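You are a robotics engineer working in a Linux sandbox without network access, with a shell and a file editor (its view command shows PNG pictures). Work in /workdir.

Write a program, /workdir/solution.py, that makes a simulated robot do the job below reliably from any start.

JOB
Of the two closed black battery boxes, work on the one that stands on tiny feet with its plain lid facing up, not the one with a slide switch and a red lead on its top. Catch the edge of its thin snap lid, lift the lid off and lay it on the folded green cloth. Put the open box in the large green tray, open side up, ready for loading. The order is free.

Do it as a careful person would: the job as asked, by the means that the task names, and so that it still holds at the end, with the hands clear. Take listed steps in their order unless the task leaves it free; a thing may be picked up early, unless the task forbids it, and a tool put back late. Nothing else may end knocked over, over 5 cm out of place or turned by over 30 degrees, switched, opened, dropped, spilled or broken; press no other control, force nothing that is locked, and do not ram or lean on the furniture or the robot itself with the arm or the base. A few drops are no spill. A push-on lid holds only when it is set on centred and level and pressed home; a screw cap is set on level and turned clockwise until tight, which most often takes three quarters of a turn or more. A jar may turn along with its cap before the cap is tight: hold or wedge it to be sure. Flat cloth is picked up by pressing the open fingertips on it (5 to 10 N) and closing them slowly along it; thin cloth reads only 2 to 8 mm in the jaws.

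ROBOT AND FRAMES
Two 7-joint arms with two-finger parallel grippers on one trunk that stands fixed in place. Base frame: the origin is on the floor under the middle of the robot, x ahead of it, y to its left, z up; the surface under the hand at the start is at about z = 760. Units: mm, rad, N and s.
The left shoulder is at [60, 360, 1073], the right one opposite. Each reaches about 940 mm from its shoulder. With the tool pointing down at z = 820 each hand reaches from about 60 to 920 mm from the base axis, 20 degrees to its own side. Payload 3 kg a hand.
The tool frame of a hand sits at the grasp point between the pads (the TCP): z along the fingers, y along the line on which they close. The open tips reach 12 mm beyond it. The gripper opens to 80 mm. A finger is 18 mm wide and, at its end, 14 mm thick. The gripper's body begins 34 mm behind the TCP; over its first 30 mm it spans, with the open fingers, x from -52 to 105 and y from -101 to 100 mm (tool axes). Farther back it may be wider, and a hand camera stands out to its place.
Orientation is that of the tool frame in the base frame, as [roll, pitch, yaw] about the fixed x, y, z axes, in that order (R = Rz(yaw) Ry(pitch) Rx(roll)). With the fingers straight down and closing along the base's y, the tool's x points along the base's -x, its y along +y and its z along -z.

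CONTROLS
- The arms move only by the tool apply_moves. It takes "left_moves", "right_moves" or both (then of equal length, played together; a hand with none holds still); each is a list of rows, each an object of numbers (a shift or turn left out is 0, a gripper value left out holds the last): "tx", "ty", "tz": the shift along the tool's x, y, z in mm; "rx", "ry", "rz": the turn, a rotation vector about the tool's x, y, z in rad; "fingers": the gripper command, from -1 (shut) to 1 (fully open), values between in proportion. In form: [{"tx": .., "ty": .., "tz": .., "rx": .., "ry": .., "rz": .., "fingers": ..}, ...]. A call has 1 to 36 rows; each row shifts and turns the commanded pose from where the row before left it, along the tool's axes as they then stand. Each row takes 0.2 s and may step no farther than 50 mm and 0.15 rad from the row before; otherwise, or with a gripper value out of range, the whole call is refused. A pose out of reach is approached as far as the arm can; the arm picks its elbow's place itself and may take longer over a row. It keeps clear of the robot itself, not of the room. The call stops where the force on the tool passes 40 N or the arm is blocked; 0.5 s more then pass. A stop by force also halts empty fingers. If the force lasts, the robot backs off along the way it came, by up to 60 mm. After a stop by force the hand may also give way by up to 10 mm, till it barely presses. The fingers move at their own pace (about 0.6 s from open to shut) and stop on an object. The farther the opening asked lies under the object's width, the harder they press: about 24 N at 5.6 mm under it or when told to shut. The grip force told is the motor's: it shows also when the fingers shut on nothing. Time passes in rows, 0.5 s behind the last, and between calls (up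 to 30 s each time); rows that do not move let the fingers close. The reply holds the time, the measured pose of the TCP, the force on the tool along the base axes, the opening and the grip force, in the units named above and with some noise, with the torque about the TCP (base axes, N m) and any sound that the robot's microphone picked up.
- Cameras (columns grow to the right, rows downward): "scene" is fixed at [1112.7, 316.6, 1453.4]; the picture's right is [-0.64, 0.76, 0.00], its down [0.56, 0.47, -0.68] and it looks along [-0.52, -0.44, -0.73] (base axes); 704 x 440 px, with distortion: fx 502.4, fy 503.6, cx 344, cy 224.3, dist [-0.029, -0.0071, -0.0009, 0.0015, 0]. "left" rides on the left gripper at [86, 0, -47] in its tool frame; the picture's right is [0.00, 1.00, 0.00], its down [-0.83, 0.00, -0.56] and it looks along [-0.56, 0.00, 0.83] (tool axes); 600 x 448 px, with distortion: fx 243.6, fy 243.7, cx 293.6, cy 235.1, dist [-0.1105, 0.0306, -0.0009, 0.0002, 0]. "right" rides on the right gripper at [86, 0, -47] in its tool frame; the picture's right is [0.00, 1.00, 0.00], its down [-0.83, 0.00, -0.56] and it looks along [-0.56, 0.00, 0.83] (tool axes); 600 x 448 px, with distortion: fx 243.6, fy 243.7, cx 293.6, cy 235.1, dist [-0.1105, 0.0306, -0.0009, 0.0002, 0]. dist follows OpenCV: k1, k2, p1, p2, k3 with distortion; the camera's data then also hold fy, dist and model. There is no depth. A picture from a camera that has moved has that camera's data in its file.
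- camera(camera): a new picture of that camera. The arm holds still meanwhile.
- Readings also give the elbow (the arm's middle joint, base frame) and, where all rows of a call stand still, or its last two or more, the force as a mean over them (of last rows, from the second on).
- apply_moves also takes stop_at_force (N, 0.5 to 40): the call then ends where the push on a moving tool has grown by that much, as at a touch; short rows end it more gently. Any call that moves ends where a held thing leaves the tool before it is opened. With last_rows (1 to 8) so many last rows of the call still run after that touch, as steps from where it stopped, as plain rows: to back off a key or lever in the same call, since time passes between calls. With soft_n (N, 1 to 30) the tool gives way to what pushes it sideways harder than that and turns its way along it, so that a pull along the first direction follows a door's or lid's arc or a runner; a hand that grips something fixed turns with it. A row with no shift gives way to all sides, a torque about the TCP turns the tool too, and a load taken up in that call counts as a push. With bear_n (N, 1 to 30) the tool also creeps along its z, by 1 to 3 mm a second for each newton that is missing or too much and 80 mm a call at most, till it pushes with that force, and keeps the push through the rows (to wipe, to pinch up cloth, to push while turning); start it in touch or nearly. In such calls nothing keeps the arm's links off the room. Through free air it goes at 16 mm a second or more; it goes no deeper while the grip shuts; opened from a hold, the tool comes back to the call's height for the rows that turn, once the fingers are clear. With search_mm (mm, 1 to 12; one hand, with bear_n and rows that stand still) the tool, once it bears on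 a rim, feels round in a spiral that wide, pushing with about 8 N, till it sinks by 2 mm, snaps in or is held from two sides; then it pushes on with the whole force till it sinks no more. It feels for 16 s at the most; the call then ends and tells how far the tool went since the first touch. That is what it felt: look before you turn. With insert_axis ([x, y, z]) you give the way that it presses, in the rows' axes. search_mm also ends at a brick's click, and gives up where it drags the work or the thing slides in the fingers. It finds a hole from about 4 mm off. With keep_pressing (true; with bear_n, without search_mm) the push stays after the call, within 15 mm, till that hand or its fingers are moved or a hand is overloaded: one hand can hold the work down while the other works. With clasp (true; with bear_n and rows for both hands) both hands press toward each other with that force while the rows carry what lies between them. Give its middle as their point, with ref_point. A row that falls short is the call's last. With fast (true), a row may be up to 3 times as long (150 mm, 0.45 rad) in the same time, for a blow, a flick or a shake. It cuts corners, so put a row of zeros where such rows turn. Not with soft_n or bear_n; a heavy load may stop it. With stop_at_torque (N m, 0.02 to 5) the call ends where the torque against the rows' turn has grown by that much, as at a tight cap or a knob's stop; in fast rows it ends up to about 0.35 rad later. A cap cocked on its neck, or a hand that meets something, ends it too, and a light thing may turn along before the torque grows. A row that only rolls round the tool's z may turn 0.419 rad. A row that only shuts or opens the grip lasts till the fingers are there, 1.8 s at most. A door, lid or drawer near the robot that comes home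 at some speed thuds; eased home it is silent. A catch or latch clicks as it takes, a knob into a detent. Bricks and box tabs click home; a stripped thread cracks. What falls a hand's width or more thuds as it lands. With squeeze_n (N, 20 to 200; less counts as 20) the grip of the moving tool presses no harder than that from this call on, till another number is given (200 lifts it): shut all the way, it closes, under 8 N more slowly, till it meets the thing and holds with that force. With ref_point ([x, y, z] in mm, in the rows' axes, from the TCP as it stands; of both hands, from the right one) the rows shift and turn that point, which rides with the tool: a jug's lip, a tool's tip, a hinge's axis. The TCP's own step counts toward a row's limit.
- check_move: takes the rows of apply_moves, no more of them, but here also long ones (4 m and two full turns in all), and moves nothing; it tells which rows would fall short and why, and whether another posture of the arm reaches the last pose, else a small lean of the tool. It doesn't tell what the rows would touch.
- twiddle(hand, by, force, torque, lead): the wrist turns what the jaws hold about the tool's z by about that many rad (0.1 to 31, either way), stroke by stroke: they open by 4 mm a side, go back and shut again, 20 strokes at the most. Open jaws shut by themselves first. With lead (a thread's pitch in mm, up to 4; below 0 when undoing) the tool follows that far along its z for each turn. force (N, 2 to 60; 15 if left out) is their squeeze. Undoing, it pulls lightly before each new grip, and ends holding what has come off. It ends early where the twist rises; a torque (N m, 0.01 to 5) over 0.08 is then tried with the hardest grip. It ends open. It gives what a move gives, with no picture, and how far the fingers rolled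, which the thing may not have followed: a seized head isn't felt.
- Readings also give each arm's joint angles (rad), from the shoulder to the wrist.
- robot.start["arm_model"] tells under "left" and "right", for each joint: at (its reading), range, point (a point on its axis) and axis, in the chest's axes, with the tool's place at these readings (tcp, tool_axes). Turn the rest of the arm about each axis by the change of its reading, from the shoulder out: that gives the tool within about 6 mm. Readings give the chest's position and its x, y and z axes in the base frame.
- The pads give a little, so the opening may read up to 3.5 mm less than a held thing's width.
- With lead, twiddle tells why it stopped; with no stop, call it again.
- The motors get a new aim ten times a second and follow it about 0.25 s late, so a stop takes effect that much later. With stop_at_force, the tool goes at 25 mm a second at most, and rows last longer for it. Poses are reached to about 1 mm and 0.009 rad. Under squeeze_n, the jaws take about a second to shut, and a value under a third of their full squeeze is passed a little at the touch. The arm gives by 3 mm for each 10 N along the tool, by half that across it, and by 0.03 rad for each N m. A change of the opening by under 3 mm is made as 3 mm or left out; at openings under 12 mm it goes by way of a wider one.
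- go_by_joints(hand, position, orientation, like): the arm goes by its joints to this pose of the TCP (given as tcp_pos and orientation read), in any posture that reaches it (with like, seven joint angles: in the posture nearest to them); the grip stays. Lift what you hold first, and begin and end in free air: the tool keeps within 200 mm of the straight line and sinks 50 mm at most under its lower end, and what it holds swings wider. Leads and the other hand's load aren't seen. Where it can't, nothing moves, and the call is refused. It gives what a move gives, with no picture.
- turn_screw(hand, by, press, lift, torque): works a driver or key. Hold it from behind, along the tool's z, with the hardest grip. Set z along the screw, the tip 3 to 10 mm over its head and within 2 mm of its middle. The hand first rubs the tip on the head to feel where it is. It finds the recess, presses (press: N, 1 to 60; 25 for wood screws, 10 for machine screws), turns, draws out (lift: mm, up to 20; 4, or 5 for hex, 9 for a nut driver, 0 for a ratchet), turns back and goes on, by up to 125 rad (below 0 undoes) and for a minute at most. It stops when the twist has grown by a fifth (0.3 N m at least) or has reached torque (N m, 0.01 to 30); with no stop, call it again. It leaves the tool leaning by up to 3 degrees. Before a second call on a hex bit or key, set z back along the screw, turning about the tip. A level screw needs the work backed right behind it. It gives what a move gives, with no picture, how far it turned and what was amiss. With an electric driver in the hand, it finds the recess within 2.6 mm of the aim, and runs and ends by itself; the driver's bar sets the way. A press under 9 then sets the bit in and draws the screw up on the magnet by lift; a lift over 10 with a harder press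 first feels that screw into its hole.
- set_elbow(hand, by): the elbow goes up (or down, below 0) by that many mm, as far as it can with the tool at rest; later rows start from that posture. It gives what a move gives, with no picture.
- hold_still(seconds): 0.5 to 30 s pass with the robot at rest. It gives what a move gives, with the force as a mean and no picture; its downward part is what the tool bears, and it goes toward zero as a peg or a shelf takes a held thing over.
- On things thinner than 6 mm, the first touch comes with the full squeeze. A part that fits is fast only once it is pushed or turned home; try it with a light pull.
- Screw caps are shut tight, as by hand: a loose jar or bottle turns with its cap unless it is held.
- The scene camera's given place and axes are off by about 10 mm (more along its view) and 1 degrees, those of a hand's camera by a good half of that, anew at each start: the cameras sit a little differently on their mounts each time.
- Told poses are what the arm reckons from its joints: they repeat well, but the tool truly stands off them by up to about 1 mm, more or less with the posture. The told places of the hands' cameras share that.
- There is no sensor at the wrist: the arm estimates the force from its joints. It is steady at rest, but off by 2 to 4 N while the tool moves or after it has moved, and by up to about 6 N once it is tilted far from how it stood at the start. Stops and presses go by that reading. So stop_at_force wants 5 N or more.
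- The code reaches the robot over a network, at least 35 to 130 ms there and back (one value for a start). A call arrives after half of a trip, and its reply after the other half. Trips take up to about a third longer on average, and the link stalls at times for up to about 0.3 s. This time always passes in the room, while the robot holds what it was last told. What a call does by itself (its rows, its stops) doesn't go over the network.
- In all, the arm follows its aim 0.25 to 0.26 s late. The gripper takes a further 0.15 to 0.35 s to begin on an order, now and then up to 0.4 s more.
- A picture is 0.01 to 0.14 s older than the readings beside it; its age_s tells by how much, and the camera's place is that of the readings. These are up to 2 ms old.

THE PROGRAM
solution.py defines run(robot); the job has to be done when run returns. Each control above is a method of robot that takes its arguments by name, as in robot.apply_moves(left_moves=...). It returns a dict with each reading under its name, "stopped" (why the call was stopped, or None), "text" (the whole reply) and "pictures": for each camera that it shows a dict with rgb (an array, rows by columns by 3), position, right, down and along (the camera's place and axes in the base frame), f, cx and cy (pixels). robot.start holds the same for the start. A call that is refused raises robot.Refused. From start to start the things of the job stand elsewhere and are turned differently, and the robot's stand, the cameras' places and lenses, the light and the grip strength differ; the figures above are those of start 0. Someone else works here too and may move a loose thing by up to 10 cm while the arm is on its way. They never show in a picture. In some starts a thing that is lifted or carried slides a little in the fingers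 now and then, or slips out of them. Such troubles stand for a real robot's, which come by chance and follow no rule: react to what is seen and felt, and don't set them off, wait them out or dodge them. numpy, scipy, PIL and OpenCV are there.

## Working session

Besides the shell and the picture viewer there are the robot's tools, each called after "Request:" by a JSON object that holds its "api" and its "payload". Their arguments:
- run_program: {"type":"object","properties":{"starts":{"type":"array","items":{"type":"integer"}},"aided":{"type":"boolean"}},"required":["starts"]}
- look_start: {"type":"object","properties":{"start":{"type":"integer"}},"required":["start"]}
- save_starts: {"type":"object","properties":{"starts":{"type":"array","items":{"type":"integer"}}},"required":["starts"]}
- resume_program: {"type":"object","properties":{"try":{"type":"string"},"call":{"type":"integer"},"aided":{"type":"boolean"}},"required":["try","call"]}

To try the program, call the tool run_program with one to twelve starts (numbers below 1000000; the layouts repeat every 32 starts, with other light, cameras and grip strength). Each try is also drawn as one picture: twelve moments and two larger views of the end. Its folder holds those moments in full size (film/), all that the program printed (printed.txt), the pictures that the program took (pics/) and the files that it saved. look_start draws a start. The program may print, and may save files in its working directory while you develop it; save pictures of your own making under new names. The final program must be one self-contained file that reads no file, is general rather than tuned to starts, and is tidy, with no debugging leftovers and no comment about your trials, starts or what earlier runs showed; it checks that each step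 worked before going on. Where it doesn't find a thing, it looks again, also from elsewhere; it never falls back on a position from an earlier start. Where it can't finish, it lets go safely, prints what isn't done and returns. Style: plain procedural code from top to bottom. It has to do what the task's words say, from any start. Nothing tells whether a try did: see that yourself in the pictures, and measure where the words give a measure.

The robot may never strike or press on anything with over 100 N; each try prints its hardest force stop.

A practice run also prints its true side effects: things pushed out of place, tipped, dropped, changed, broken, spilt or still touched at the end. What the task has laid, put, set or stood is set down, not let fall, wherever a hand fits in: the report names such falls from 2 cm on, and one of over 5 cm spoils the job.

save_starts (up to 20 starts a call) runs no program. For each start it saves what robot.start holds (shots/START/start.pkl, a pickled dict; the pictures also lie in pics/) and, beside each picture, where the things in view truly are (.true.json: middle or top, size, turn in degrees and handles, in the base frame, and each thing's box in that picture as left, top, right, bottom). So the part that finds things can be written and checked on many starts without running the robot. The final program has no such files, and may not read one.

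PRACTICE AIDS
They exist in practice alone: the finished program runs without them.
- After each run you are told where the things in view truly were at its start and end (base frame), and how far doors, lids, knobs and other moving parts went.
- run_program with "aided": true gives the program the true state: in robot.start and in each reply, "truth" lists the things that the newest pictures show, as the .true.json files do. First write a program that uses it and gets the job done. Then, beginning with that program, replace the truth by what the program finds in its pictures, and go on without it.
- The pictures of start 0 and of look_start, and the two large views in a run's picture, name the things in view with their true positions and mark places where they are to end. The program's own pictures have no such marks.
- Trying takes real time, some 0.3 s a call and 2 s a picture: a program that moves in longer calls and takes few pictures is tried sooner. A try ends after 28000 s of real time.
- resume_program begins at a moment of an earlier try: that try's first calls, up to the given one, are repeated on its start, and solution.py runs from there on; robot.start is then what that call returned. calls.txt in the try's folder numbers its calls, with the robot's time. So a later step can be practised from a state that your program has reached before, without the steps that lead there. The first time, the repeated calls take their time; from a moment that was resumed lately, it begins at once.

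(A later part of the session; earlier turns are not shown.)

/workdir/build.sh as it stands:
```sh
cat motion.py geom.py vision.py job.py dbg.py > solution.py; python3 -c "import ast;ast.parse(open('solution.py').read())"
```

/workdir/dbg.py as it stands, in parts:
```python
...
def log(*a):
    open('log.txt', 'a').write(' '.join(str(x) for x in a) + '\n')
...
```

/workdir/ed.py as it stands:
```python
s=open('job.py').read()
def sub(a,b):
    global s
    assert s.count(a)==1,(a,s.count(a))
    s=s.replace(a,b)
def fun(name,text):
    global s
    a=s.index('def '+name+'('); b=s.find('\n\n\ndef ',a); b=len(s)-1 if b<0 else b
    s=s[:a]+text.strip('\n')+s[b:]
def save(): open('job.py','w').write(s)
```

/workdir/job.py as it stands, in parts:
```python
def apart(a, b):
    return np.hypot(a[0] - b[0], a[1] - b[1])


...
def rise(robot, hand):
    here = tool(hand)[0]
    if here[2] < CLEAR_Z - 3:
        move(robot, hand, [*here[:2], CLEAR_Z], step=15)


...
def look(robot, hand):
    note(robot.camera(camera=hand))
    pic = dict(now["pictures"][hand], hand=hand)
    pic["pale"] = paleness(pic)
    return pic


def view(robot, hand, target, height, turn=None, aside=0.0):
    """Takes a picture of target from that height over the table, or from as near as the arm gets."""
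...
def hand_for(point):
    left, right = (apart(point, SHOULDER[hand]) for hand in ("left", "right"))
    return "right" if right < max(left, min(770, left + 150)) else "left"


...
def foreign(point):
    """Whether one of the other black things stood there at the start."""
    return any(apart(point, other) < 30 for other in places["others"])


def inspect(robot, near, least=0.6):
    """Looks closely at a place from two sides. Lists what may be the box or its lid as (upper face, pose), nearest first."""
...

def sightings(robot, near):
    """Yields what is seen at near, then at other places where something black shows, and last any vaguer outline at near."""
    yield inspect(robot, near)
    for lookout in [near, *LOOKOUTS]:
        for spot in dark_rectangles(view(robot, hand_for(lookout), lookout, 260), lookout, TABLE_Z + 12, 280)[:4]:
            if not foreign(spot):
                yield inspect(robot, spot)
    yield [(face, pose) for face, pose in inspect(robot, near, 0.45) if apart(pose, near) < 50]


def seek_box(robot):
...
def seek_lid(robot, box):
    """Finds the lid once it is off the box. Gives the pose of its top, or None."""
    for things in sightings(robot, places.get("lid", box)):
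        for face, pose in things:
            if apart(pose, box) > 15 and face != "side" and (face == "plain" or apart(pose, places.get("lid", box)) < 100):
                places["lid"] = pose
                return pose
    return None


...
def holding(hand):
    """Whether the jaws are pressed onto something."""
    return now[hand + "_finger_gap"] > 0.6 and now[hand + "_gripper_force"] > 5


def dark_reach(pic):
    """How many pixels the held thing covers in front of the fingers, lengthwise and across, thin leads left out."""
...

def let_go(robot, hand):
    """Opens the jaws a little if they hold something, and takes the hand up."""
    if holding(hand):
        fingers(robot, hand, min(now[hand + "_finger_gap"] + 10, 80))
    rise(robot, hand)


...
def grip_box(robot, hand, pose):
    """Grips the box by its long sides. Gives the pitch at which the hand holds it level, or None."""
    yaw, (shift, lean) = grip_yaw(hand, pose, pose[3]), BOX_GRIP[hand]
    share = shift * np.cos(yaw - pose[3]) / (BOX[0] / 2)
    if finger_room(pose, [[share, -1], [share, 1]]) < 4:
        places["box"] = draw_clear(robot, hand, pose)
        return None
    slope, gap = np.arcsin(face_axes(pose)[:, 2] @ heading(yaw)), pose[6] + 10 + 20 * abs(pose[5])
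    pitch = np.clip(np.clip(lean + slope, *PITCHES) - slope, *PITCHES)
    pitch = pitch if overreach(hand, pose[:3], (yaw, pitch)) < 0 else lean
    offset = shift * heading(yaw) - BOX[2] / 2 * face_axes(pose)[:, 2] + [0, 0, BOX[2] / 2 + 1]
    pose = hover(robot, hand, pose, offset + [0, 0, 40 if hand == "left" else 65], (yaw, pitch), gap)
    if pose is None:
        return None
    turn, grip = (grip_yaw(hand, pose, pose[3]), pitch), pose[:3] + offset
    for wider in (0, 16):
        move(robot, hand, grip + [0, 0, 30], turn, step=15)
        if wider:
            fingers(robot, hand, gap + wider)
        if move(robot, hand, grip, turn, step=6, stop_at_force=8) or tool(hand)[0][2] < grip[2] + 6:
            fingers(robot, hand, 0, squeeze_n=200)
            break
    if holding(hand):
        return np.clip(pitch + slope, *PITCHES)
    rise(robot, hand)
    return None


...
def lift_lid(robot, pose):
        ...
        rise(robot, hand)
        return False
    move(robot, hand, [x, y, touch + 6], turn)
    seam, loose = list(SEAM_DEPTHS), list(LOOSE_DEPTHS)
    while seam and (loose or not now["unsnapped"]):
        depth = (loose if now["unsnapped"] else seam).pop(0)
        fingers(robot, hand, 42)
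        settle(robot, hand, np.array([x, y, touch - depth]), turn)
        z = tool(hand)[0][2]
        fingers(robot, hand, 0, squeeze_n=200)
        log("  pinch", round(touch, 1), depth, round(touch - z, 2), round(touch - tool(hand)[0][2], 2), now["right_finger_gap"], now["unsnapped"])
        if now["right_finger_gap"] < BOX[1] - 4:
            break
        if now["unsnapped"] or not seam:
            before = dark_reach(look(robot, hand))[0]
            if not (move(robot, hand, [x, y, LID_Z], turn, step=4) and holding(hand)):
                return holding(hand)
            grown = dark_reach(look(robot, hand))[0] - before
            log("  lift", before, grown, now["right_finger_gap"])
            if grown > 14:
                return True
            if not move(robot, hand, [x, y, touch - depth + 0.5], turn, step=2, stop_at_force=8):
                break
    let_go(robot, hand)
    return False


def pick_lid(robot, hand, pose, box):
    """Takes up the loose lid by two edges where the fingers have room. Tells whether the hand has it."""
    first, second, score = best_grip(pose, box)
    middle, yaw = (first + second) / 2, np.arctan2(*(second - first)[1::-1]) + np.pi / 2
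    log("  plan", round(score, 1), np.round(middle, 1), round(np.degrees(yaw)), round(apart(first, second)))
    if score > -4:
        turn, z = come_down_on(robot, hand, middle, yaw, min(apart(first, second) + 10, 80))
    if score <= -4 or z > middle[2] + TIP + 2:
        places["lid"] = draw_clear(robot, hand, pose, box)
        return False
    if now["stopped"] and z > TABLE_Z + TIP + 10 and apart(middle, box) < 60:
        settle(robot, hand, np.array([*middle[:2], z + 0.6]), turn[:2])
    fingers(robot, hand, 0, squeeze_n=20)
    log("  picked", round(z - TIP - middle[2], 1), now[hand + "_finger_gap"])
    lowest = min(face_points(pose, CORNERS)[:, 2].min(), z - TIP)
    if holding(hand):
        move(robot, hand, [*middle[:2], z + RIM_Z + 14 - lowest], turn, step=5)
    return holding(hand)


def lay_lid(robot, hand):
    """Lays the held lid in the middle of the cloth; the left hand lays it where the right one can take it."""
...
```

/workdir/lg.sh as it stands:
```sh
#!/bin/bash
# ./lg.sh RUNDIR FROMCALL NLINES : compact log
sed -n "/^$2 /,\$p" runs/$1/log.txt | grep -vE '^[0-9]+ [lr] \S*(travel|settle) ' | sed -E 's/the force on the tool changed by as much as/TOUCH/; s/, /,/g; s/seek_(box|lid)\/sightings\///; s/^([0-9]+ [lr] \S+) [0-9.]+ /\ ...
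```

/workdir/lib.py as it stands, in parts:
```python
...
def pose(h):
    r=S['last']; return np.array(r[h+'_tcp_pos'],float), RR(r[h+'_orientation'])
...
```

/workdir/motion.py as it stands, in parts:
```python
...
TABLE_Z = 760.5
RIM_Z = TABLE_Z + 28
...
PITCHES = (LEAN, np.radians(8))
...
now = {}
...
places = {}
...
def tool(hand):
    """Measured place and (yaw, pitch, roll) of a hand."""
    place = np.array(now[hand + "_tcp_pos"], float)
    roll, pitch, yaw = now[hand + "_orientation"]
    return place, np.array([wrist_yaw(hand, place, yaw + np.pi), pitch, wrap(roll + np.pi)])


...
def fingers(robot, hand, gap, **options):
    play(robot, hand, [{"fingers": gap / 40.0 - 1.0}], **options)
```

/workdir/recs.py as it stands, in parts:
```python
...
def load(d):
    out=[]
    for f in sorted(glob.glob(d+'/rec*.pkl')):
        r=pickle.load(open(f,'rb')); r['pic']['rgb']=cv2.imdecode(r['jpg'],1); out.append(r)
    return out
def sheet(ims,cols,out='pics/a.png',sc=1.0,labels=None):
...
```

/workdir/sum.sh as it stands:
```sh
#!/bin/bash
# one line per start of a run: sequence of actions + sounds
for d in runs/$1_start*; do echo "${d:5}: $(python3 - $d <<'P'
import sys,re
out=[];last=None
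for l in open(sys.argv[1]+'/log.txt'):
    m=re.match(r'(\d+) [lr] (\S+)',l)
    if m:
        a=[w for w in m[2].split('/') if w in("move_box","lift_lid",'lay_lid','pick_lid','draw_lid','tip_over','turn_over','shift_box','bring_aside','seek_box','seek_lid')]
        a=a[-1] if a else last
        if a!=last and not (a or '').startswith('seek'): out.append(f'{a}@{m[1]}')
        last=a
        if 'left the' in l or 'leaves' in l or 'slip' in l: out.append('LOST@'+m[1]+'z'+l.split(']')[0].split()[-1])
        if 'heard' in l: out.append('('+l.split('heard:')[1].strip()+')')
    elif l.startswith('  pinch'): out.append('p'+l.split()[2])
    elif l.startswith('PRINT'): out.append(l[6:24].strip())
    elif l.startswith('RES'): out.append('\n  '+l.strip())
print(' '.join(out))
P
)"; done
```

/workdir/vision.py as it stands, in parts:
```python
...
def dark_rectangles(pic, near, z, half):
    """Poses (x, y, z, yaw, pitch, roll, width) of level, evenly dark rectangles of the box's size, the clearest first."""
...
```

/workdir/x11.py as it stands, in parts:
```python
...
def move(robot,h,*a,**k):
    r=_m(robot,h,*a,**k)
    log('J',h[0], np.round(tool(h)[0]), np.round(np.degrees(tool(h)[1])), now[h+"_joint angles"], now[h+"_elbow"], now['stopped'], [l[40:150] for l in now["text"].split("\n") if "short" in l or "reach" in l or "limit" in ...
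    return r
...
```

```bash
cd /workdir; ./sum.sh 057 | cut -c1-600; ./lg.sh 057_start124 22 100 | grep -v 'view' | cut -c1-160
```

```text
057_start113: move_box@22 lift_lid@49 p2.1 (pop) p1.9 lay_lid@75 LOST@75z830.4 pick_lid@89 lay_lid@94 Done: the lid lies Done: the open box
057_start114: move_box@22 (pop) (snap) lift_lid@49 (pop) p2.1 lay_lid@62 Done: the lid lies Done: the open box
057_start115: move_box@22 LOST@28z822.0 move_box@34 lift_lid@61 (pop) p2.1 lay_lid@78 Done: the lid lies Done: the open box
057_start116: move_box@22 lift_lid@49 (pop) p2.1 lay_lid@62 Done: the lid lies Done: the open box
057_start117: move_box@22 (pop) lift_lid@50 p1.3 lay_lid@64 Done: the lid lies Done: the open box
057_start118: move_box@22 lift_lid@49 p2.1 p1.9 p2.3 p1.6 p2.7 p3.1 p1.2 (pop) p2.0 lay_lid@136 Done: the lid lies Done: the open box
057_start119: move_box@22 lift_lid@49 (pop) p2.1 lay_lid@62 Done: the lid lies Done: the open box
057_start120: move_box@22 lift_lid@49 (pop) p2.1 lay_lid@64 Done: the lid lies Done: the open box
057_start121: move_box@22 (pop) (snap) lift_lid@49 (pop) p2.1 lay_lid@68 Done: the lid lies Done: the open box
057_start122: move_box@22 (pop) (snap) lift_lid@49 (pop) p2.1 lay_lid@67 Done: the lid lies Done: the open box
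057_start123: move_box@22 (pop) (snap) lift_lid@50 (pop) p2.1 lay_lid@68 Done: the lid lies Done: the open box
057_start124: move_box@22 (pop) (snap) lift_lid@49 (pop) p2.1 p1.3 pick_lid@86 pick_lid@103 LOST@106z777.5 pick_lid@179 lay_lid@184 move_box@206 move_box@224 move_box@245 move_box@266 move_box@287 move_box@308 move_box@341 move_box@433 move_box@454 move_box@475 move_box@496 move_box@517 move_box@538 move_box@559 move_box@580 move_box@649 move_box@670 move_box@691 move_box@712 Done: the lid lies NOT done: the open
23 l move_box/grip_box/hover (box[864,73,770],-94,0) (lid[864,73,779],-94,0)
 hover [862.4 73.5 777.6] [176.1 0.5 0.4] 0.88
24 l move_box/grip_box [852.9,74.1,809.3] [-3.142,-0.438,-0.072] [0.0,1.0,2.2] g 42.0 0.0 
25 l move_box/grip_box [852.9,74.4,778.2] [-3.142,-0.438,-0.072] [-0.9,1.9,2.0] g 42.0 0.1 
26 l move_box/grip_box/fingers [852.8,74.5,778.1] [-3.142,-0.438,-0.072] [-0.9,2.1,2.1] g 32.6 40.3 
27 l move_box/hoist (box[864,73,770],-94,0) (lid[864,73,779],-94,0)
28 l move_box/hoist [852.7,74.2,822.2] [3.136,-0.428,-0.068] [-0.6,0.1,1.5] g 32.6 39.8 
29 l move_box/hoist (box[864,73,814],-94,1) (lid[864,73,823],-94,1)
 width 95 99
30 l move_box/hoist [845.6,-19.0,820.7] [-3.138,-0.428,-0.074] [0.3,1.0,2.2] g 32.6 40.0 
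31 l move_box/hoist (box[857,-20,812],-94,1) (lid[857,-20,822],-94,1)
 width 95 99
32 l move_box/hoist [845.2,-33.8,930.5] [-3.14,-0.428,-0.064] [0.5,1.1,2.1] g 32.6 40.5 
33 l move_box/hoist (box[857,-35,922],-94,1) (lid[857,-35,932],-94,1)
 width 95 97
34 l move_box/stand_in_tray/carry [723.0,-160.7,931.5] [3.138,-0.422,-0.721] [0.6,-1.0,2.3] g 32.6 40.4 heard: pop
35 l move_box/stand_in_tray/carry (box[732,-169,923],-131,1) (lid[732,-169,933],-131,1)
36 l move_box/stand_in_tray [723.4,-161.4,835.2] [-3.14,-0.436,-0.714] [0.9,-1.6,0.6] g 32.6 40.1 
37 l move_box/stand_in_tray [641.1,-137.8,803.6] [3.138,-0.424,-0.719] [0.1,-0.1,0.5] g 32.6 39.7 
38 l move_box/set_down/lower [640.8,-138.2,790.3] [3.138,-0.424,-0.719] [0.3,0.2,1.7] g 32.6 40.1 
39 l move_box/set_down/lower [641.7,-137.9,779.6] [-3.141,-0.431,-0.719] [-0.6,0.9,1.8] g 32.6 40.3 TOUCH 
40 l move_box/set_down/let_go/fingers [641.8,-137.9,779.5] [3.138,-0.423,-0.717] [-0.3,1.0,1.8] g 42.7 0.0 heard: snap
41 l move_box/set_down/let_go/rise [641.3,-137.4,835.7] [3.138,-0.423,-0.717] [0.2,0.0,1.0] g 42.7 0.1 
42 l inspect/travel/rest [537.8,329.4,999.4] [3.14,-0.436,-0.068] [-0.3,0.9,0.9] g 42.7 0.0 
44 r inspect (box[649,-146,771],-130,1) (lid[649,-146,781],-131,1)
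 thing plain [ 648.8 -146. 780. ] [139.3 -0. -2. ] 0.99 0.04 0.037 0.09
50 r lift_lid/hover (box[649,-146,771],-130,1) (lid[649,-146,781],-131,1)
 hover [ 648.9 -146.4 780.1] [139.3 -0. -2. ] 0.97
51 r lift_lid/feel_top [648.4,-146.0,800.3] [3.14,-0.001,2.43] [0.1,0.8,0.9] g 15.0 0.1 
52 r lift_lid/feel_top [648.8,-145.8,794.3] [3.14,-0.001,2.43] [0.3,0.7,2.3] g 15.0 0.1 TOUCH 
53 r lift_lid/feel_top [649.5,-145.8,793.7] [3.136,0.0,2.429] [-0.1,0.2,12.3] g 15.0 0.0 
54 r lift_lid/feel_top [649.0,-146.2,794.1] [3.138,-0.002,2.429] [0.5,0.0,4.6] g 15.0 0.1 
55 r lift_lid [648.6,-146.4,800.0] [3.14,-0.002,2.429] [0.5,0.4,0.6] g 15.0 0.2 
56 r lift_lid/fingers [648.6,-146.3,799.9] [-3.135,0.0,2.43] [0.8,0.5,0.8] g 42.0 0.0 
62 r lift_lid/fingers [648.6,-146.3,792.2] [3.136,0.005,2.43] [0.3,0.3,2.3] g 31.8 39.7 heard: pop
 pinch 794.1 2.1 2.0 1.9 31.8 True
63 r lift_lid (box[648,-146,771],-130,1) (lid[648,-146,781],-130,1)
64 r lift_lid [649.1,-146.1,830.1] [-3.136,0.001,2.429] [0.6,1.6,0.1] g 31.8 40.1 
65 r lift_lid (box[619,-153,771],-168,1) (lid[649,-146,819],-130,0)
 lift 53 -36 31.8
66 r lift_lid [648.8,-146.0,792.1] [3.14,-0.002,2.429] [-0.6,-1.0,1.1] g 31.8 40.4 
67 r lift_lid/fingers [648.7,-146.0,792.1] [3.14,-0.002,2.435] [0.6,-1.0,0.8] g 41.8 0.1 
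72 r lift_lid/fingers [649.0,-146.4,792.8] [-3.134,0.0,2.434] [-0.7,0.2,1.7] g 0.0 28.9 
 pinch 794.1 1.3 1.3 1.3 0.0 True
73 r lift_lid/let_go/rise [648.9,-146.6,835.4] [-3.138,0.002,2.435] [-1.4,0.9,-0.5] g 0.0 29.4 
75 r inspect (box[619,-153,771],-168,1) (lid[656,-139,774],-138,18)
 thing hollow [ 619.4 -153.8 779.1] [101.8 -0.1 0.9] 0.88 0.11 0.205 0.35
 thing plain [ 655. -139.4 772.7] [128.9 -8.5 12.9] 0.88 0.03 0.039 0.11
81 r inspect (box[619,-153,771],-168,1) (lid[656,-139,774],-138,18)
 thing hollow [ 619.2 -153.7 779.4] [102.4 -0.1 -1.5] 0.88 0.14 0.253 0.35
 thing plain [ 654.8 -139.5 773.2] [129.1 -8.6 13.1] 0.86 0.04 0.042 0.12
 plan -10.6 [ 642.9 -124.9 776.1] -49 31
 draw [ 647.6 -136. 773.2] 334 63.009804914933135 35.0
87 r pick_lid/draw_clear/come_down_on/lower [645.8,-135.6,794.8] [3.042,-0.002,-2.023] [-0.4,0.6,1.0] g 2.0 0.1 
88 r pick_lid/draw_clear/come_down_on/lower [646.6,-136.0,779.5] [3.042,-0.002,-2.023] [1.8,0.1,1.4] g 2.0 0.1 
89 r pick_lid/draw_clear [649.9,-136.9,780.8] [3.046,0.004,-2.021] [-1.4,0.1,3.9] g 65.8 0.1 
90 r pick_lid/draw_clear/rise [650.5,-137.5,833.5] [3.039,0.002,-2.021] [0.4,1.0,-0.8] g 66.0 0.1 
92 r inspect (box[624,-153,771],-120,1) (lid[685,-144,764],-145,1)
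 thing plain [ 685.5 -143.6 762.2] [126.3 -2.4 -1.8] 0.91 0.03 0.044 0.17
 thing hollow [ 624.2 -153.6 779.6] [150.1 -0.7 0.4] 0.88 0.16 0.285 0.34
98 r inspect (box[624,-153,771],-120,1) (lid[685,-144,764],-145,1)
 thing plain [ 684.9 -143.9 763.6] [125.5 -0.8 -1.4] 0.95 0.49 0.062 0.18
 thing hollow [ 623.9 -153.6 779.3] [149.6 1.3 0.2] 0.92 0.14 0.273 0.48
 plan -1.4 [ 695.9 -159.4 763.3] -55 32
104 r pick_lid/come_down_on/lower [695.9,-159.1,784.8] [3.14,0.007,2.19] [0.3,1.5,1.0] g 41.8 0.0 
105 r pick_lid/come_down_on/lower [696.2,-159.1,777.0] [-3.141,0.005,2.19] [1.2,-0.4,0.8] g 41.8 0.3 TOUCH 
106 r pick_lid/fingers [695.7,-159.6,777.5] [3.138,0.003,2.191] [0.5,0.3,0.5] g 12.9 0.1 the held thing left the tool; the commanded 
 picked 1.7 12.9
107 r inspect/travel/rise [696.0,-159.3,835.2] [3.14,0.003,2.191] [0.1,1.2,0.5] g 0.0 32.0 
109 r inspect (box[622,-172,778],-150,13) (lid[695,-134,764],-132,1)
 thing plain [ 695.2 -133.9 763.2] [138. -0.9 -1.4] 0.96 0.04 0.035 0.26
113 r seek_box/sightings (box[635,-144,828],-96,82) (lid[695,-134,764],-132,1)
115 r inspect (box[662,-175,776],-146,9) (lid[695,-134,764],-132,1)
 thing underside [ 695. -133.7 762.9] [137. 0.5 -1.7] 0.91 0.06 0.055 0.28
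118 r travel/rest [498.6,-499.7,1001.4] [3.141,-0.176,3.14] [0.1,1.4,-1.0] g 0.0 31.8 
120 l seek_box/sightings (box[486,-511,869],-117,78)
121 l travel/rest [540.5,330.2,999.9] [3.141,-0.436,-0.07] [-0.8,1.7,2.4] g 42.7 0.1 
123 r seek_box/sightings (box[660,-46,826],-108,81) (lid[695,-134,764],-132,1)
125 r inspect (box[711,-134,791],174,13) (lid[695,-134,764],-132,1)
 thing plain [ 695.2 -134.3 763.4] [137.6 -1.4 -0.8] 0.8 0.05 0.04 0.31
129 r inspect (box[702,-87,788],-169,36) (lid[695,-134,764],-132,1)
 thing plain [ 694.9 -134. 764.1] [137.7 -1.2 -0.2] 0.95 0.04 0.042 0.17
132 r inspect/travel/rest [499.6,-500.4,998.5] [3.141,-0.174,-3.142] [1.0,0.7,-0.2] g 0.0 31.9 
134 l inspect (box[490,-511,866],-128,80)
138 r seek_box/sightings (box[636,-309,829],-128,77)
139 l inspect/travel/rest [539.9,329.2,1000.7] [3.141,-0.436,-0.07] [-0.7,-0.4,0.5] g 42.7 0.1 
141 r inspect (box[669,-268,783],-60,26) (lid[694,-134,764],-132,1)
 thing underside [ 694.5 -134.1 763.1] [136.5 1.7 -1.2] 0.79 0.07 0.058 0.35
145 r inspect (box[723,-350,775],103,34) (lid[695,-134,764],-132,1)
149 l seek_box/sightings (box[727,-291,776],55,90) (lid[695,-134,764],-132,1)
151 r seek_box/sightings (box[773,-147,826],-161,74) (lid[695,-133,764],-132,1)
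153 r inspect (box[757,-195,777],77,32) (lid[695,-133,764],-132,1)
 thing plain [ 694.9 -133.5 763.3] [137.9 -1.1 -0.2] 0.92 0.04 0.041 0.29
157 r inspect (box[780,-211,779],64,90) (lid[695,-133,764],-132,1)
 thing plain [ 694.3 -133.2 763.6] [137.7 0.3 0.4] 0.92 0.05 0.045 0.27
```

```bash
cd /workdir && ./lg.sh 057_start124 184 75 | grep -v 'view' | cut -c1-160; python3 - <<'E'
import recs
R=recs.load('runs/057_start124')
s=[r for r in R if r['call'] in (44,50,63,65,75,92,98,109,113)]
recs.sheet([r['pic']['rgb'] for r in s],3,sc=0.7,labels=[r['call'] for r in s])
E
```

```text
184 r lay_lid/carry [649.8,-449.0,815.2] [3.138,-0.002,-2.311] [-1.6,1.5,-1.8] g 66.6 18.1 
185 r lay_lid/carry (box[643,-501,797],0,90) (lid[656,-443,804],-133,0)
186 r lay_lid/set_down/lower [650.2,-448.8,802.6] [3.138,-0.002,-2.311] [0.4,-0.5,3.1] g 66.6 18.5 
187 r lay_lid/set_down/lower [650.2,-448.7,793.0] [3.14,-0.002,-2.311] [0.8,0.3,2.2] g 66.6 18.5 TOUCH 
188 r lay_lid/set_down/let_go/fingers [649.9,-449.6,792.7] [3.138,-0.002,-2.311] [0.7,0.7,1.2] g 76.7 0.1 
189 r lay_lid/set_down/let_go/rise [649.8,-449.2,835.6] [3.14,-0.002,-2.313] [-0.5,0.5,-1.2] g 76.7 0.0 
191 l inspect (box[643,-501,797],2,90) (lid[656,-443,781],-133,0)
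195 l seek_box/sightings (box[643,-501,797],2,90) (lid[656,-443,781],-133,0)
197 l inspect (box[643,-501,797],2,90) (lid[656,-443,781],-133,0)
 thing hollow [981.7 512.6 786.1] [87.8 6.7 -2.2] 0.6 0.02 0.167 0.61
201 r inspect (box[643,-501,797],2,90) (lid[656,-443,781],-133,0)
 thing plain [ 655.6 -443.5 780.9] [137.4 -0.2 -1.7] 0.95 0.05 0.067 0.11
 thing underside [ 645.4 -506.4 775.1] [59.6 6.1 31.7] 0.63 0.1 0.089 0.61
207 l move_box/grip_box/hover (box[643,-501,797],2,90) (lid[656,-443,781],-133,0)
 hover [981. 511.8 786. ] [88.8 6.7 -2.2] 0.52
209 l inspect (box[643,-501,797],2,90) (lid[656,-443,781],-133,0)
213 l seek_box/sightings (box[643,-501,797],2,90) (lid[656,-443,781],-133,0)
215 l inspect (box[643,-501,797],2,90) (lid[656,-443,781],-133,0)
 thing side [1027.9 508.4 785.4] [93.6 -5.3 17.5] 0.8 0.02 0.134 0.02
219 r inspect (box[643,-501,797],2,90) (lid[656,-443,781],-133,0)
 thing plain [ 655.5 -443.7 781. ] [137.3 -0.2 -1.6] 0.95 0.06 0.062 0.11
 thing plain [ 643.9 -508.4 774.6] [58.6 12.2 35.9] 0.63 0.11 0.049 0.65
225 l move_box/grip_box/hover (box[643,-501,797],2,90) (lid[656,-443,781],-133,0)
 hover [1027. 508.5 785.4] [92.3 -5.3 17.5] 0.73
226 l move_box/grip_box [928.8,473.4,845.8] [-3.142,-0.435,0.529] [-1.2,0.8,1.0] g 33.7 0.0 
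227 l move_box/grip_box [929.2,472.8,846.0] [-3.141,-0.436,0.537] [-1.5,0.2,1.2] g 33.7 0.0 
228 l move_box/grip_box/fingers [929.2,473.0,845.9] [-3.141,-0.436,0.537] [-1.5,0.4,1.4] g 0.0 31.0 
230 l inspect (box[643,-501,797],2,90) (lid[656,-443,781],-133,0)
234 l seek_box/sightings (box[643,-501,797],2,90) (lid[656,-443,781],-133,0)
236 l inspect (box[643,-501,797],2,90) (lid[656,-443,781],-133,0)
 thing side [1027.9 508.4 785.3] [93.2 -4.7 17.7] 0.81 0.02 0.138 0.02
240 r inspect (box[643,-501,797],2,90) (lid[656,-443,781],-133,0)
 thing plain [ 655.5 -443.6 781. ] [137.4 -0.1 -1.5] 0.95 0.06 0.061 0.13
246 l move_box/grip_box/hover (box[643,-501,797],2,90) (lid[656,-443,781],-133,0)
 hover [1026.8 508.6 785.3] [92.1 -4.7 17.7] 0.72
247 l move_box/grip_box [929.9,473.6,845.9] [-3.14,-0.44,0.524] [-0.9,1.4,1.9] g 34.0 0.1 
248 l move_box/grip_box [929.8,473.5,845.9] [-3.14,-0.44,0.532] [-1.2,1.9,1.6] g 34.0 0.0 
249 l move_box/grip_box/fingers [929.8,473.5,845.8] [-3.14,-0.44,0.532] [-1.2,1.9,1.6] g 0.0 30.9 
251 l inspect (box[643,-501,797],2,90) (lid[656,-443,781],-133,0)
255 l seek_box/sightings (box[643,-501,797],2,90) (lid[656,-443,781],-133,0)
257 l inspect (box[643,-501,797],2,90) (lid[656,-443,781],-133,0)
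 thing side [1027.8 508.3 785.7] [93.7 -5.3 17.7] 0.8 0.02 0.137 0.03
261 r inspect (box[643,-501,797],2,90) (lid[656,-443,781],-133,0)
 thing plain [ 655.6 -443.6 781. ] [137.4 -0.2 -0.8] 0.95 0.05 0.062 0.11
267 l move_box/grip_box/hover (box[643,-501,797],2,90) (lid[656,-443,781],-133,0)
 hover [1026.8 508.1 785.7] [92.1 -5.3 17.8] 0.73
268 l move_box/grip_box [929.9,473.2,847.1] [3.138,-0.44,0.538] [-0.7,1.4,0.9] g 34.0 0.0 
269 l move_box/grip_box [929.4,473.3,846.4] [3.138,-0.44,0.546] [-1.5,0.8,0.6] g 34.0 0.0 
270 l move_box/grip_box/fingers [929.4,473.3,846.3] [3.138,-0.44,0.546] [-1.4,0.8,0.7] g 0.0 31.0 
272 l inspect (box[643,-501,797],2,90) (lid[656,-443,781],-133,0)
276 l seek_box/sightings (box[643,-501,797],2,90) (lid[656,-443,781],-133,0)
278 l inspect (box[643,-501,797],2,90) (lid[656,-443,781],-133,0)
 thing side [1027.7 508.3 785.8] [93.4 -5.2 17.5] 0.81 0.02 0.135 0.02
282 r inspect (box[643,-501,797],2,90) (lid[656,-443,781],-133,0)
 thing plain [ 655.6 -443.4 780.3] [137.3 -0. -1.4] 0.95 0.06 0.065 0.13
288 l move_box/grip_box/hover (box[643,-501,797],2,90) (lid[656,-443,781],-133,0)
 hover [1026.7 508.8 785.8] [92.3 -5.2 17.6] 0.73
289 l move_box/grip_box [929.9,473.2,846.5] [3.138,-0.438,0.524] [-1.4,1.9,1.5] g 34.0 0.1 
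290 l move_box/grip_box [929.8,473.1,845.6] [3.136,-0.438,0.539] [-1.3,2.1,0.7] g 34.0 0.0 
291 l move_box/grip_box/fingers [929.9,473.1,846.0] [3.136,-0.438,0.539] [-1.1,2.1,0.6] g 0.0 30.8 
293 l inspect (box[643,-501,797],2,90) (lid[656,-443,781],-133,0)
297 l seek_box/sightings (box[643,-501,797],2,90) (lid[656,-443,781],-133,0)
299 l inspect (box[643,-501,797],2,90) (lid[656,-443,781],-133,0)
 thing side [1028. 508.4 785.5] [93.5 -5.1 17.8] 0.8 0.02 0.138 0.02
 thing hollow [981.9 512.5 786. ] [87.8 6.7 -1.6] 0.6 0.02 0.165 0.62
303 r inspect (box[643,-501,797],2,90) (lid[656,-443,781],-133,0)
 thing plain [ 655.4 -443.6 780.9] [137.4 -0.5 -1.3] 0.95 0.06 0.062 0.14
309 l move_box/grip_box/hover (box[643,-501,797],2,90) (lid[656,-443,781],-133,0)
 hover [981. 512.2 786. ] [88.7 6.7 -1.6] 0.52
```

View /workdir/pics/a.png

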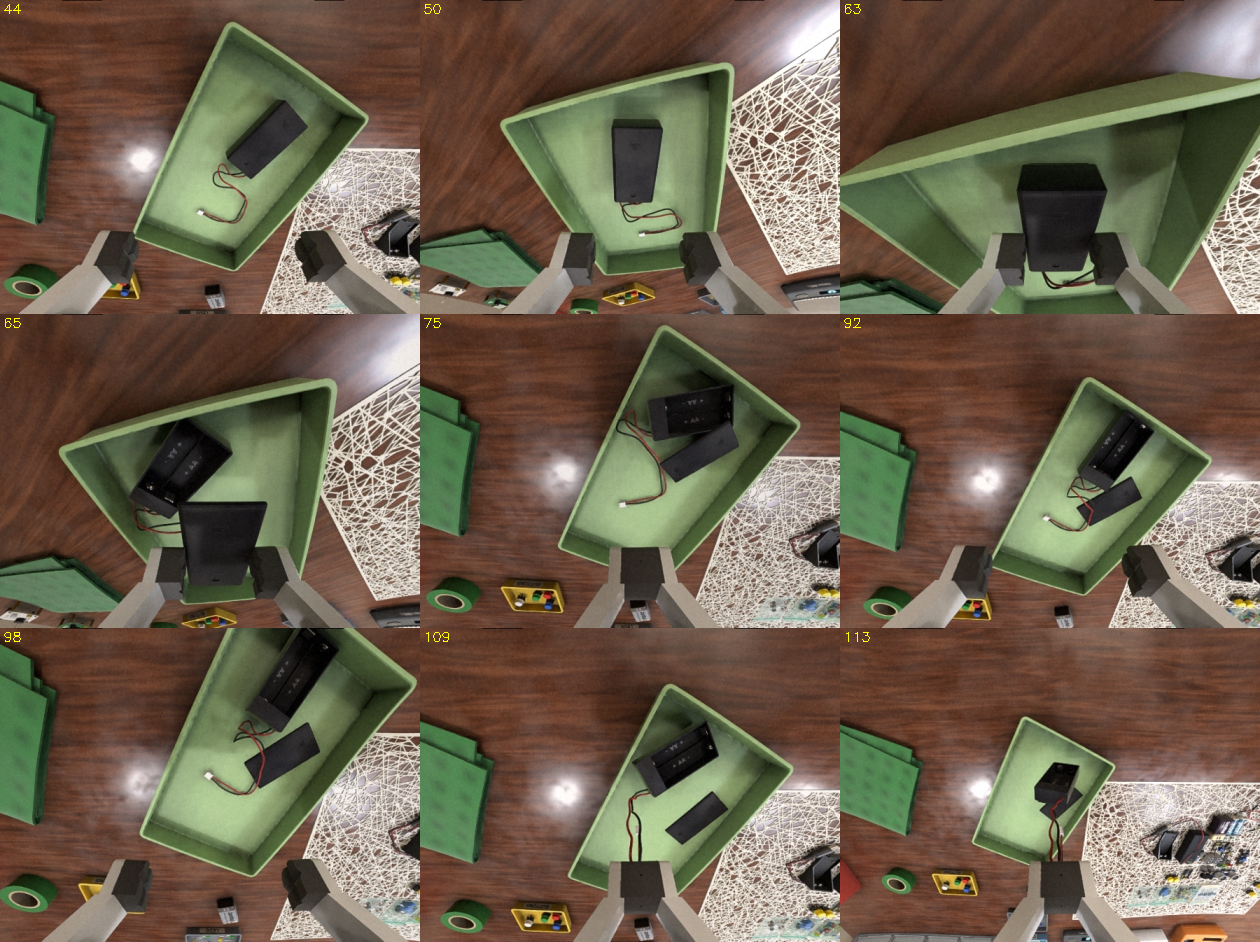

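```bash
cd /workdir; grep -h '^  lift' runs/0{29,31,38,48,53,57}_start*/log.txt | awk '{print $2","$3}' | sort -t, -k2 -n | tr '\n' ' '; echo; grep -B1 '^  lift' runs/0{29,31,38,48,53,57}_start*/log.txt | grep -B1 -E '  lift [0-9]+ (-[0-9]+|[0-9]|1[0-9]) ' | cut -c1-170
```

```text
53,-36 52,-2 39,-1 40,-1 44,-1 44,-1 44,-1 45,-1 48,-1 48,-1 40,0 40,0 41,0 42,0 43,0 43,0 43,0 43,0 45,0 46,0 46,0 43,1 45,1 46,1 50,1 60,1 58,25 56,26 61,26 45,27 50,27 61,27 73,27 47,28 55,28 67,28 55,29 51,30 62,30 66,30 54,31 43,32 68,32 55,33 64,33 44,34 58,34 43,35 53,35 59,35 63,35 61,36 72,36 52,37 54,37 56,37 44,38 48,38 54,38 50,39 56,39 57,39 43,40 47,40 53,40 37,41 40,41 44,41 45,41 48,41 49,41 41,42 41,42 51,43 34,44 40,44 44,44 45,44 50,46 33,47 30,55 
runs/029_start28/log.txt-60 PIC 17 r lift_lid ('box', [647, -149, 798], -131, 3) ('box lid', [647, -149, 809], -131, 3)
runs/029_start28/log.txt:  lift 50 1 31.8
--
runs/029_start28/log.txt-73 PIC 19 r lift_lid ('box', [647, -149, 800], -131, 5) ('box lid', [647, -149, 811], -131, 5)
runs/029_start28/log.txt:  lift 48 -1 32.0
--
runs/029_start28/log.txt-90 PIC 21 r lift_lid ('box', [648, -149, 800], -131, 3) ('box lid', [648, -149, 811], -131, 3)
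runs/029_start28/log.txt:  lift 48 -1 31.8
--
runs/029_start28/log.txt-103 PIC 23 r lift_lid ('box', [648, -150, 800], -131, 4) ('box lid', [649, -151, 811], -131, 4)
runs/029_start28/log.txt:  lift 42 0 32.1
--
runs/029_start28/log.txt-119 PIC 25 r lift_lid ('box', [649, -151, 800], -130, 4) ('box lid', [650, -152, 811], -131, 4)
runs/029_start28/log.txt:  lift 39 -1 32.1
--
runs/029_start28/log.txt-136 PIC 27 r lift_lid ('box', [649, -151, 800], -130, 3) ('box lid', [650, -151, 811], -131, 4)
runs/029_start28/log.txt:  lift 40 -1 32.1
--
runs/029_start28/log.txt-153 PIC 29 r lift_lid ('box', [649, -151, 798], -130, 3) ('box lid', [650, -151, 809], -131, 4)
runs/029_start28/log.txt:  lift 40 0 32.1
--
runs/029_start28/log.txt-164 PIC 31 r lift_lid ('box', [650, -152, 799], -131, 5) ('box lid', [650, -151, 810], -131, 5)
runs/029_start28/log.txt:  lift 43 0 31.5
--
runs/029_start28/log.txt-174 PIC 33 r lift_lid ('box', [648, -151, 799], -131, 5) ('box lid', [648, -150, 810], -130, 6)
runs/029_start28/log.txt:  lift 43 0 31.6
--
runs/029_start28/log.txt-182 PIC 35 r lift_lid ('box', [648, -151, 799], -131, 5) ('box lid', [648, -151, 810], -132, 5)
runs/029_start28/log.txt:  lift 45 -1 31.6
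--
runs/029_start28/log.txt-189 PIC 37 r lift_lid ('box', [649, -151, 799], -131, 6) ('box lid', [649, -151, 810], -130, 6)
runs/029_start28/log.txt:  lift 44 -1 31.5
--
runs/029_start28/log.txt-206 PIC 39 r lift_lid ('box', [649, -151, 800], -131, 5) ('box lid', [649, -151, 810], -131, 5)
runs/029_start28/log.txt:  lift 40 0 31.5
--
runs/029_start28/log.txt-215 PIC 41 r lift_lid ('box', [649, -151, 799], -131, 5) ('box lid', [649, -151, 810], -131, 5)
runs/029_start28/log.txt:  lift 41 0 31.6
--
runs/029_start28/log.txt-222 PIC 43 r lift_lid ('box', [648, -151, 797], -131, 5) ('box lid', [648, -150, 808], -130, 5)
runs/029_start28/log.txt:  lift 44 -1 31.8
--
runs/029_start45/log.txt-89 PIC 17 r lift_lid ('box', [633, -37, 798], -179, 0) ('box lid', [633, -38, 809], -179, 0)
runs/029_start45/log.txt:  lift 46 0 32.2
--
runs/031_start32/log.txt-62 PIC 17 r lift_lid ('box', [671, -116, 796], -106, 3) ('box lid', [671, -116, 807], -105, 3)
runs/031_start32/log.txt:  lift 52 -2 31.7
--
runs/031_start34/log.txt-58 PIC 17 r lift_lid ('box', [588, -92, 798], 178, 2) ('box lid', [588, -92, 808], 177, 2)
runs/031_start34/log.txt:  lift 44 -1 32.4
--
runs/031_start34/log.txt-167 PIC 19 r lift_lid ('box', [589, -94, 797], 178, 1) ('box lid', [589, -94, 807], 177, 1)
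runs/031_start34/log.txt:  lift 43 0 32.4
--
runs/031_start34/log.txt-299 PIC 25 r lift_lid ('box', [588, -94, 799], 177, 1) ('box lid', [588, -95, 808], 177, 1)
runs/031_start34/log.txt:  lift 43 0 32.4
--
runs/031_start34/log.txt-403 PIC 31 r lift_lid ('box', [589, -97, 798], 176, 2) ('box lid', [589, -97, 808], 175, 2)
runs/031_start34/log.txt:  lift 45 0 32.4
--
runs/031_start34/log.txt-526 PIC 37 r lift_lid ('box', [588, -98, 798], 175, 2) ('box lid', [588, -98, 808], 174, 2)
runs/031_start34/log.txt:  lift 43 1 32.4
--
runs/031_start34/log.txt-619 PIC 43 r lift_lid ('box', [590, -101, 798], 175, 2) ('box lid', [590, -101, 808], 174, 2)
runs/031_start34/log.txt:  lift 46 1 32.4
--
runs/031_start34/log.txt-717 PIC 49 r lift_lid ('box', [589, -103, 798], 175, 2) ('box lid', [589, -103, 808], 174, 2)
runs/031_start34/log.txt:  lift 46 0 32.4
--
runs/031_start34/log.txt-806 PIC 55 r lift_lid ('box', [590, -103, 798], 174, 2) ('box lid', [590, -103, 808], 173, 2)
runs/031_start34/log.txt:  lift 45 1 32.4
--
runs/031_start62/log.txt-60 PIC 17 r lift_lid ('box', [631, -149, 798], 175, 3) ('box lid', [631, -149, 808], 175, 3)
runs/031_start62/log.txt:  lift 60 1 31.9
--
runs/057_start124/log.txt-65 PIC 21 r lift_lid ('box', [619, -153, 771], -168, 1) ('box lid', [649, -146, 819], -130, 0)
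runs/057_start124/log.txt:  lift 53 -36 31.8
```

```bash
cd /workdir && cat > /tmp/e.py <<'E'
exec(open('ed.py').read())
sub('''            grown = dark_reach(look(robot, hand))[0] - before
            log("  lift", before, grown, now["right_finger_gap"])
            if grown > 14:
''','''            change = dark_reach(look(robot, hand))[0] - before
            log("  lift", before, change, now["right_finger_gap"])
            if abs(change) > 12:
''')
sub('''        z = tool(hand)[0][2]
        fingers(robot, hand, 0, squeeze_n=200)
        log("  pinch", round(touch, 1), depth, round(touch - z, 2), round''','''        fingers(robot, hand, 0, squeeze_n=200)
        log("  pinch", round(touch, 1), depth, round''')
sub('''                return holding(hand)
            change''','''                break
            change''')
fun('let_go','''
def let_go(robot, hand):
    """Opens the jaws a little, since even shut ones may hold the thin lead, and takes the hand up."""
    fingers(robot, hand, min(now[hand + "_finger_gap"] + 10, 80))
    rise(robot, hand)
''')
sub('''            fingers(robot, hand, 0, squeeze_n=200)
            break
    if holding(hand):
        return np.clip(pitch + slope, *PITCHES)
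    rise(robot, hand)
''','''            fingers(robot, hand, 0, squeeze_n=200)
            if holding(hand) and now[hand + "_finger_gap"] > pose[6] - 6:
                return np.clip(pitch + slope, *PITCHES)
            let_go(robot, hand)
            break
    rise(robot, hand)
''')
sub('''        move(robot, hand, [*middle[:2], z + RIM_Z + 14 - lowest], turn, step=5)
    return holding(hand)
''','''        move(robot, hand, [*middle[:2], z + RIM_Z + 14 - lowest], turn, step=5)
    if not holding(hand):
        let_go(robot, hand)
    return holding(hand)
''')
fun('sightings','''
def sightings(robot, near):
    """Yields what is seen at near, then wherever else something black shows around it, and last any vaguer outline at near."""
    yield inspect(robot, near)
    for aside in (0, -150, 150):
        for spot in dark_rectangles(view(robot, hand_for(near), near, 260, aside=aside), near, TABLE_Z + 12, 240)[:4]:
            if not foreign(spot):
                yield [(face, pose) for face, pose in inspect(robot, spot) if apart(pose, spot) < 50]
    yield [(face, pose) for face, pose in inspect(robot, near, 0.45) if apart(pose, near) < 50]
''')
save()
E
python3 /tmp/e.py; grep -n 'def lift_lid' -A36 job.py; grep -h -A1 'grip_box/fingers' runs/0{48,53,57}_start*/log.txt | grep grip_box/fingers | sed 's/.* g //' | awk '{print $1}' | sort -n | uniq -c | tr '\n' ';'
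```

```text
505:def lift_lid(robot, pose):
506-    """Catches the lid's edges at the seam with the fingertips and lifts it off. Tells whether the hand has it."""
507-    hand = "right"
508-    pose = hover(robot, hand, pose, [0, 0, 68], (grip_yaw(hand, pose, pose[3]), 0), 42)
509-    if pose is None:
510-        return False
511-    turn, (x, y) = (grip_yaw(hand, pose, pose[3]), 0), pose[:2]
512-    touch = feel_top(robot, hand, pose, turn)
513-    if touch is None:
514-        rise(robot, hand)
515-        return False
516-    move(robot, hand, [x, y, touch + 6], turn)
517-    seam, loose = list(SEAM_DEPTHS), list(LOOSE_DEPTHS)
518-    while seam and (loose or not now["unsnapped"]):
519-        depth = (loose if now["unsnapped"] else seam).pop(0)
520-        fingers(robot, hand, 42)
521-        settle(robot, hand, np.array([x, y, touch - depth]), turn)
522-        fingers(robot, hand, 0, squeeze_n=200)
523-        log("  pinch", round(touch, 1), depth, round(touch - tool(hand)[0][2], 2), now["right_finger_gap"], now["unsnapped"])
524-        if now["right_finger_gap"] < BOX[1] - 4:
525-            break
526-        if now["unsnapped"] or not seam:
527-            before = dark_reach(look(robot, hand))[0]
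528-            if not (move(robot, hand, [x, y, LID_Z], turn, step=4) and holding(hand)):
529-                break
530-            change = dark_reach(look(robot, hand))[0] - before
531-            log("  lift", before, change, now["right_finger_gap"])
532-            if abs(change) > 12:
533-                return True
534-            if not move(robot, hand, [x, y, touch - depth + 0.5], turn, step=2, stop_at_force=8):
535-                break
536-    let_go(robot, hand)
537-    return False
538-
539-
540-def pick_lid(robot, hand, pose, box):
541-    """Takes up the loose lid by two edges where the fingers have room. Tells whether the hand has it."""
     18 0.0;      1 32.4;      3 32.5;      5 32.6;      3 32.7;     15 32.8;     12 32.9;      4 33.0;      1 33.1;      1 33.2;      1 33.5;      1 33.7;     11 57.7;      3 58.1;      1 58.8;
```

```bash
cd /workdir && cat > /tmp/e.py <<'E'
exec(open('ed.py').read())
sub('''    for things in sightings(robot, places.get("lid", box)):
        for face, pose in things:
            if apart(pose, box) > 15 and face != "side" and (face == "plain" or apart(pose, places.get("lid", box)) < 100):
''','''    for things in sightings(robot, places.setdefault("lid", box)):
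        for face, pose in things:
            if apart(pose, box) > 15 and face != "side" and (face == "plain" or apart(pose, places["lid"]) < 100):
''')
save()
E
python3 /tmp/e.py; ./build.sh; cp job.py bak/job_v9.py
```

```text
(no output)
```

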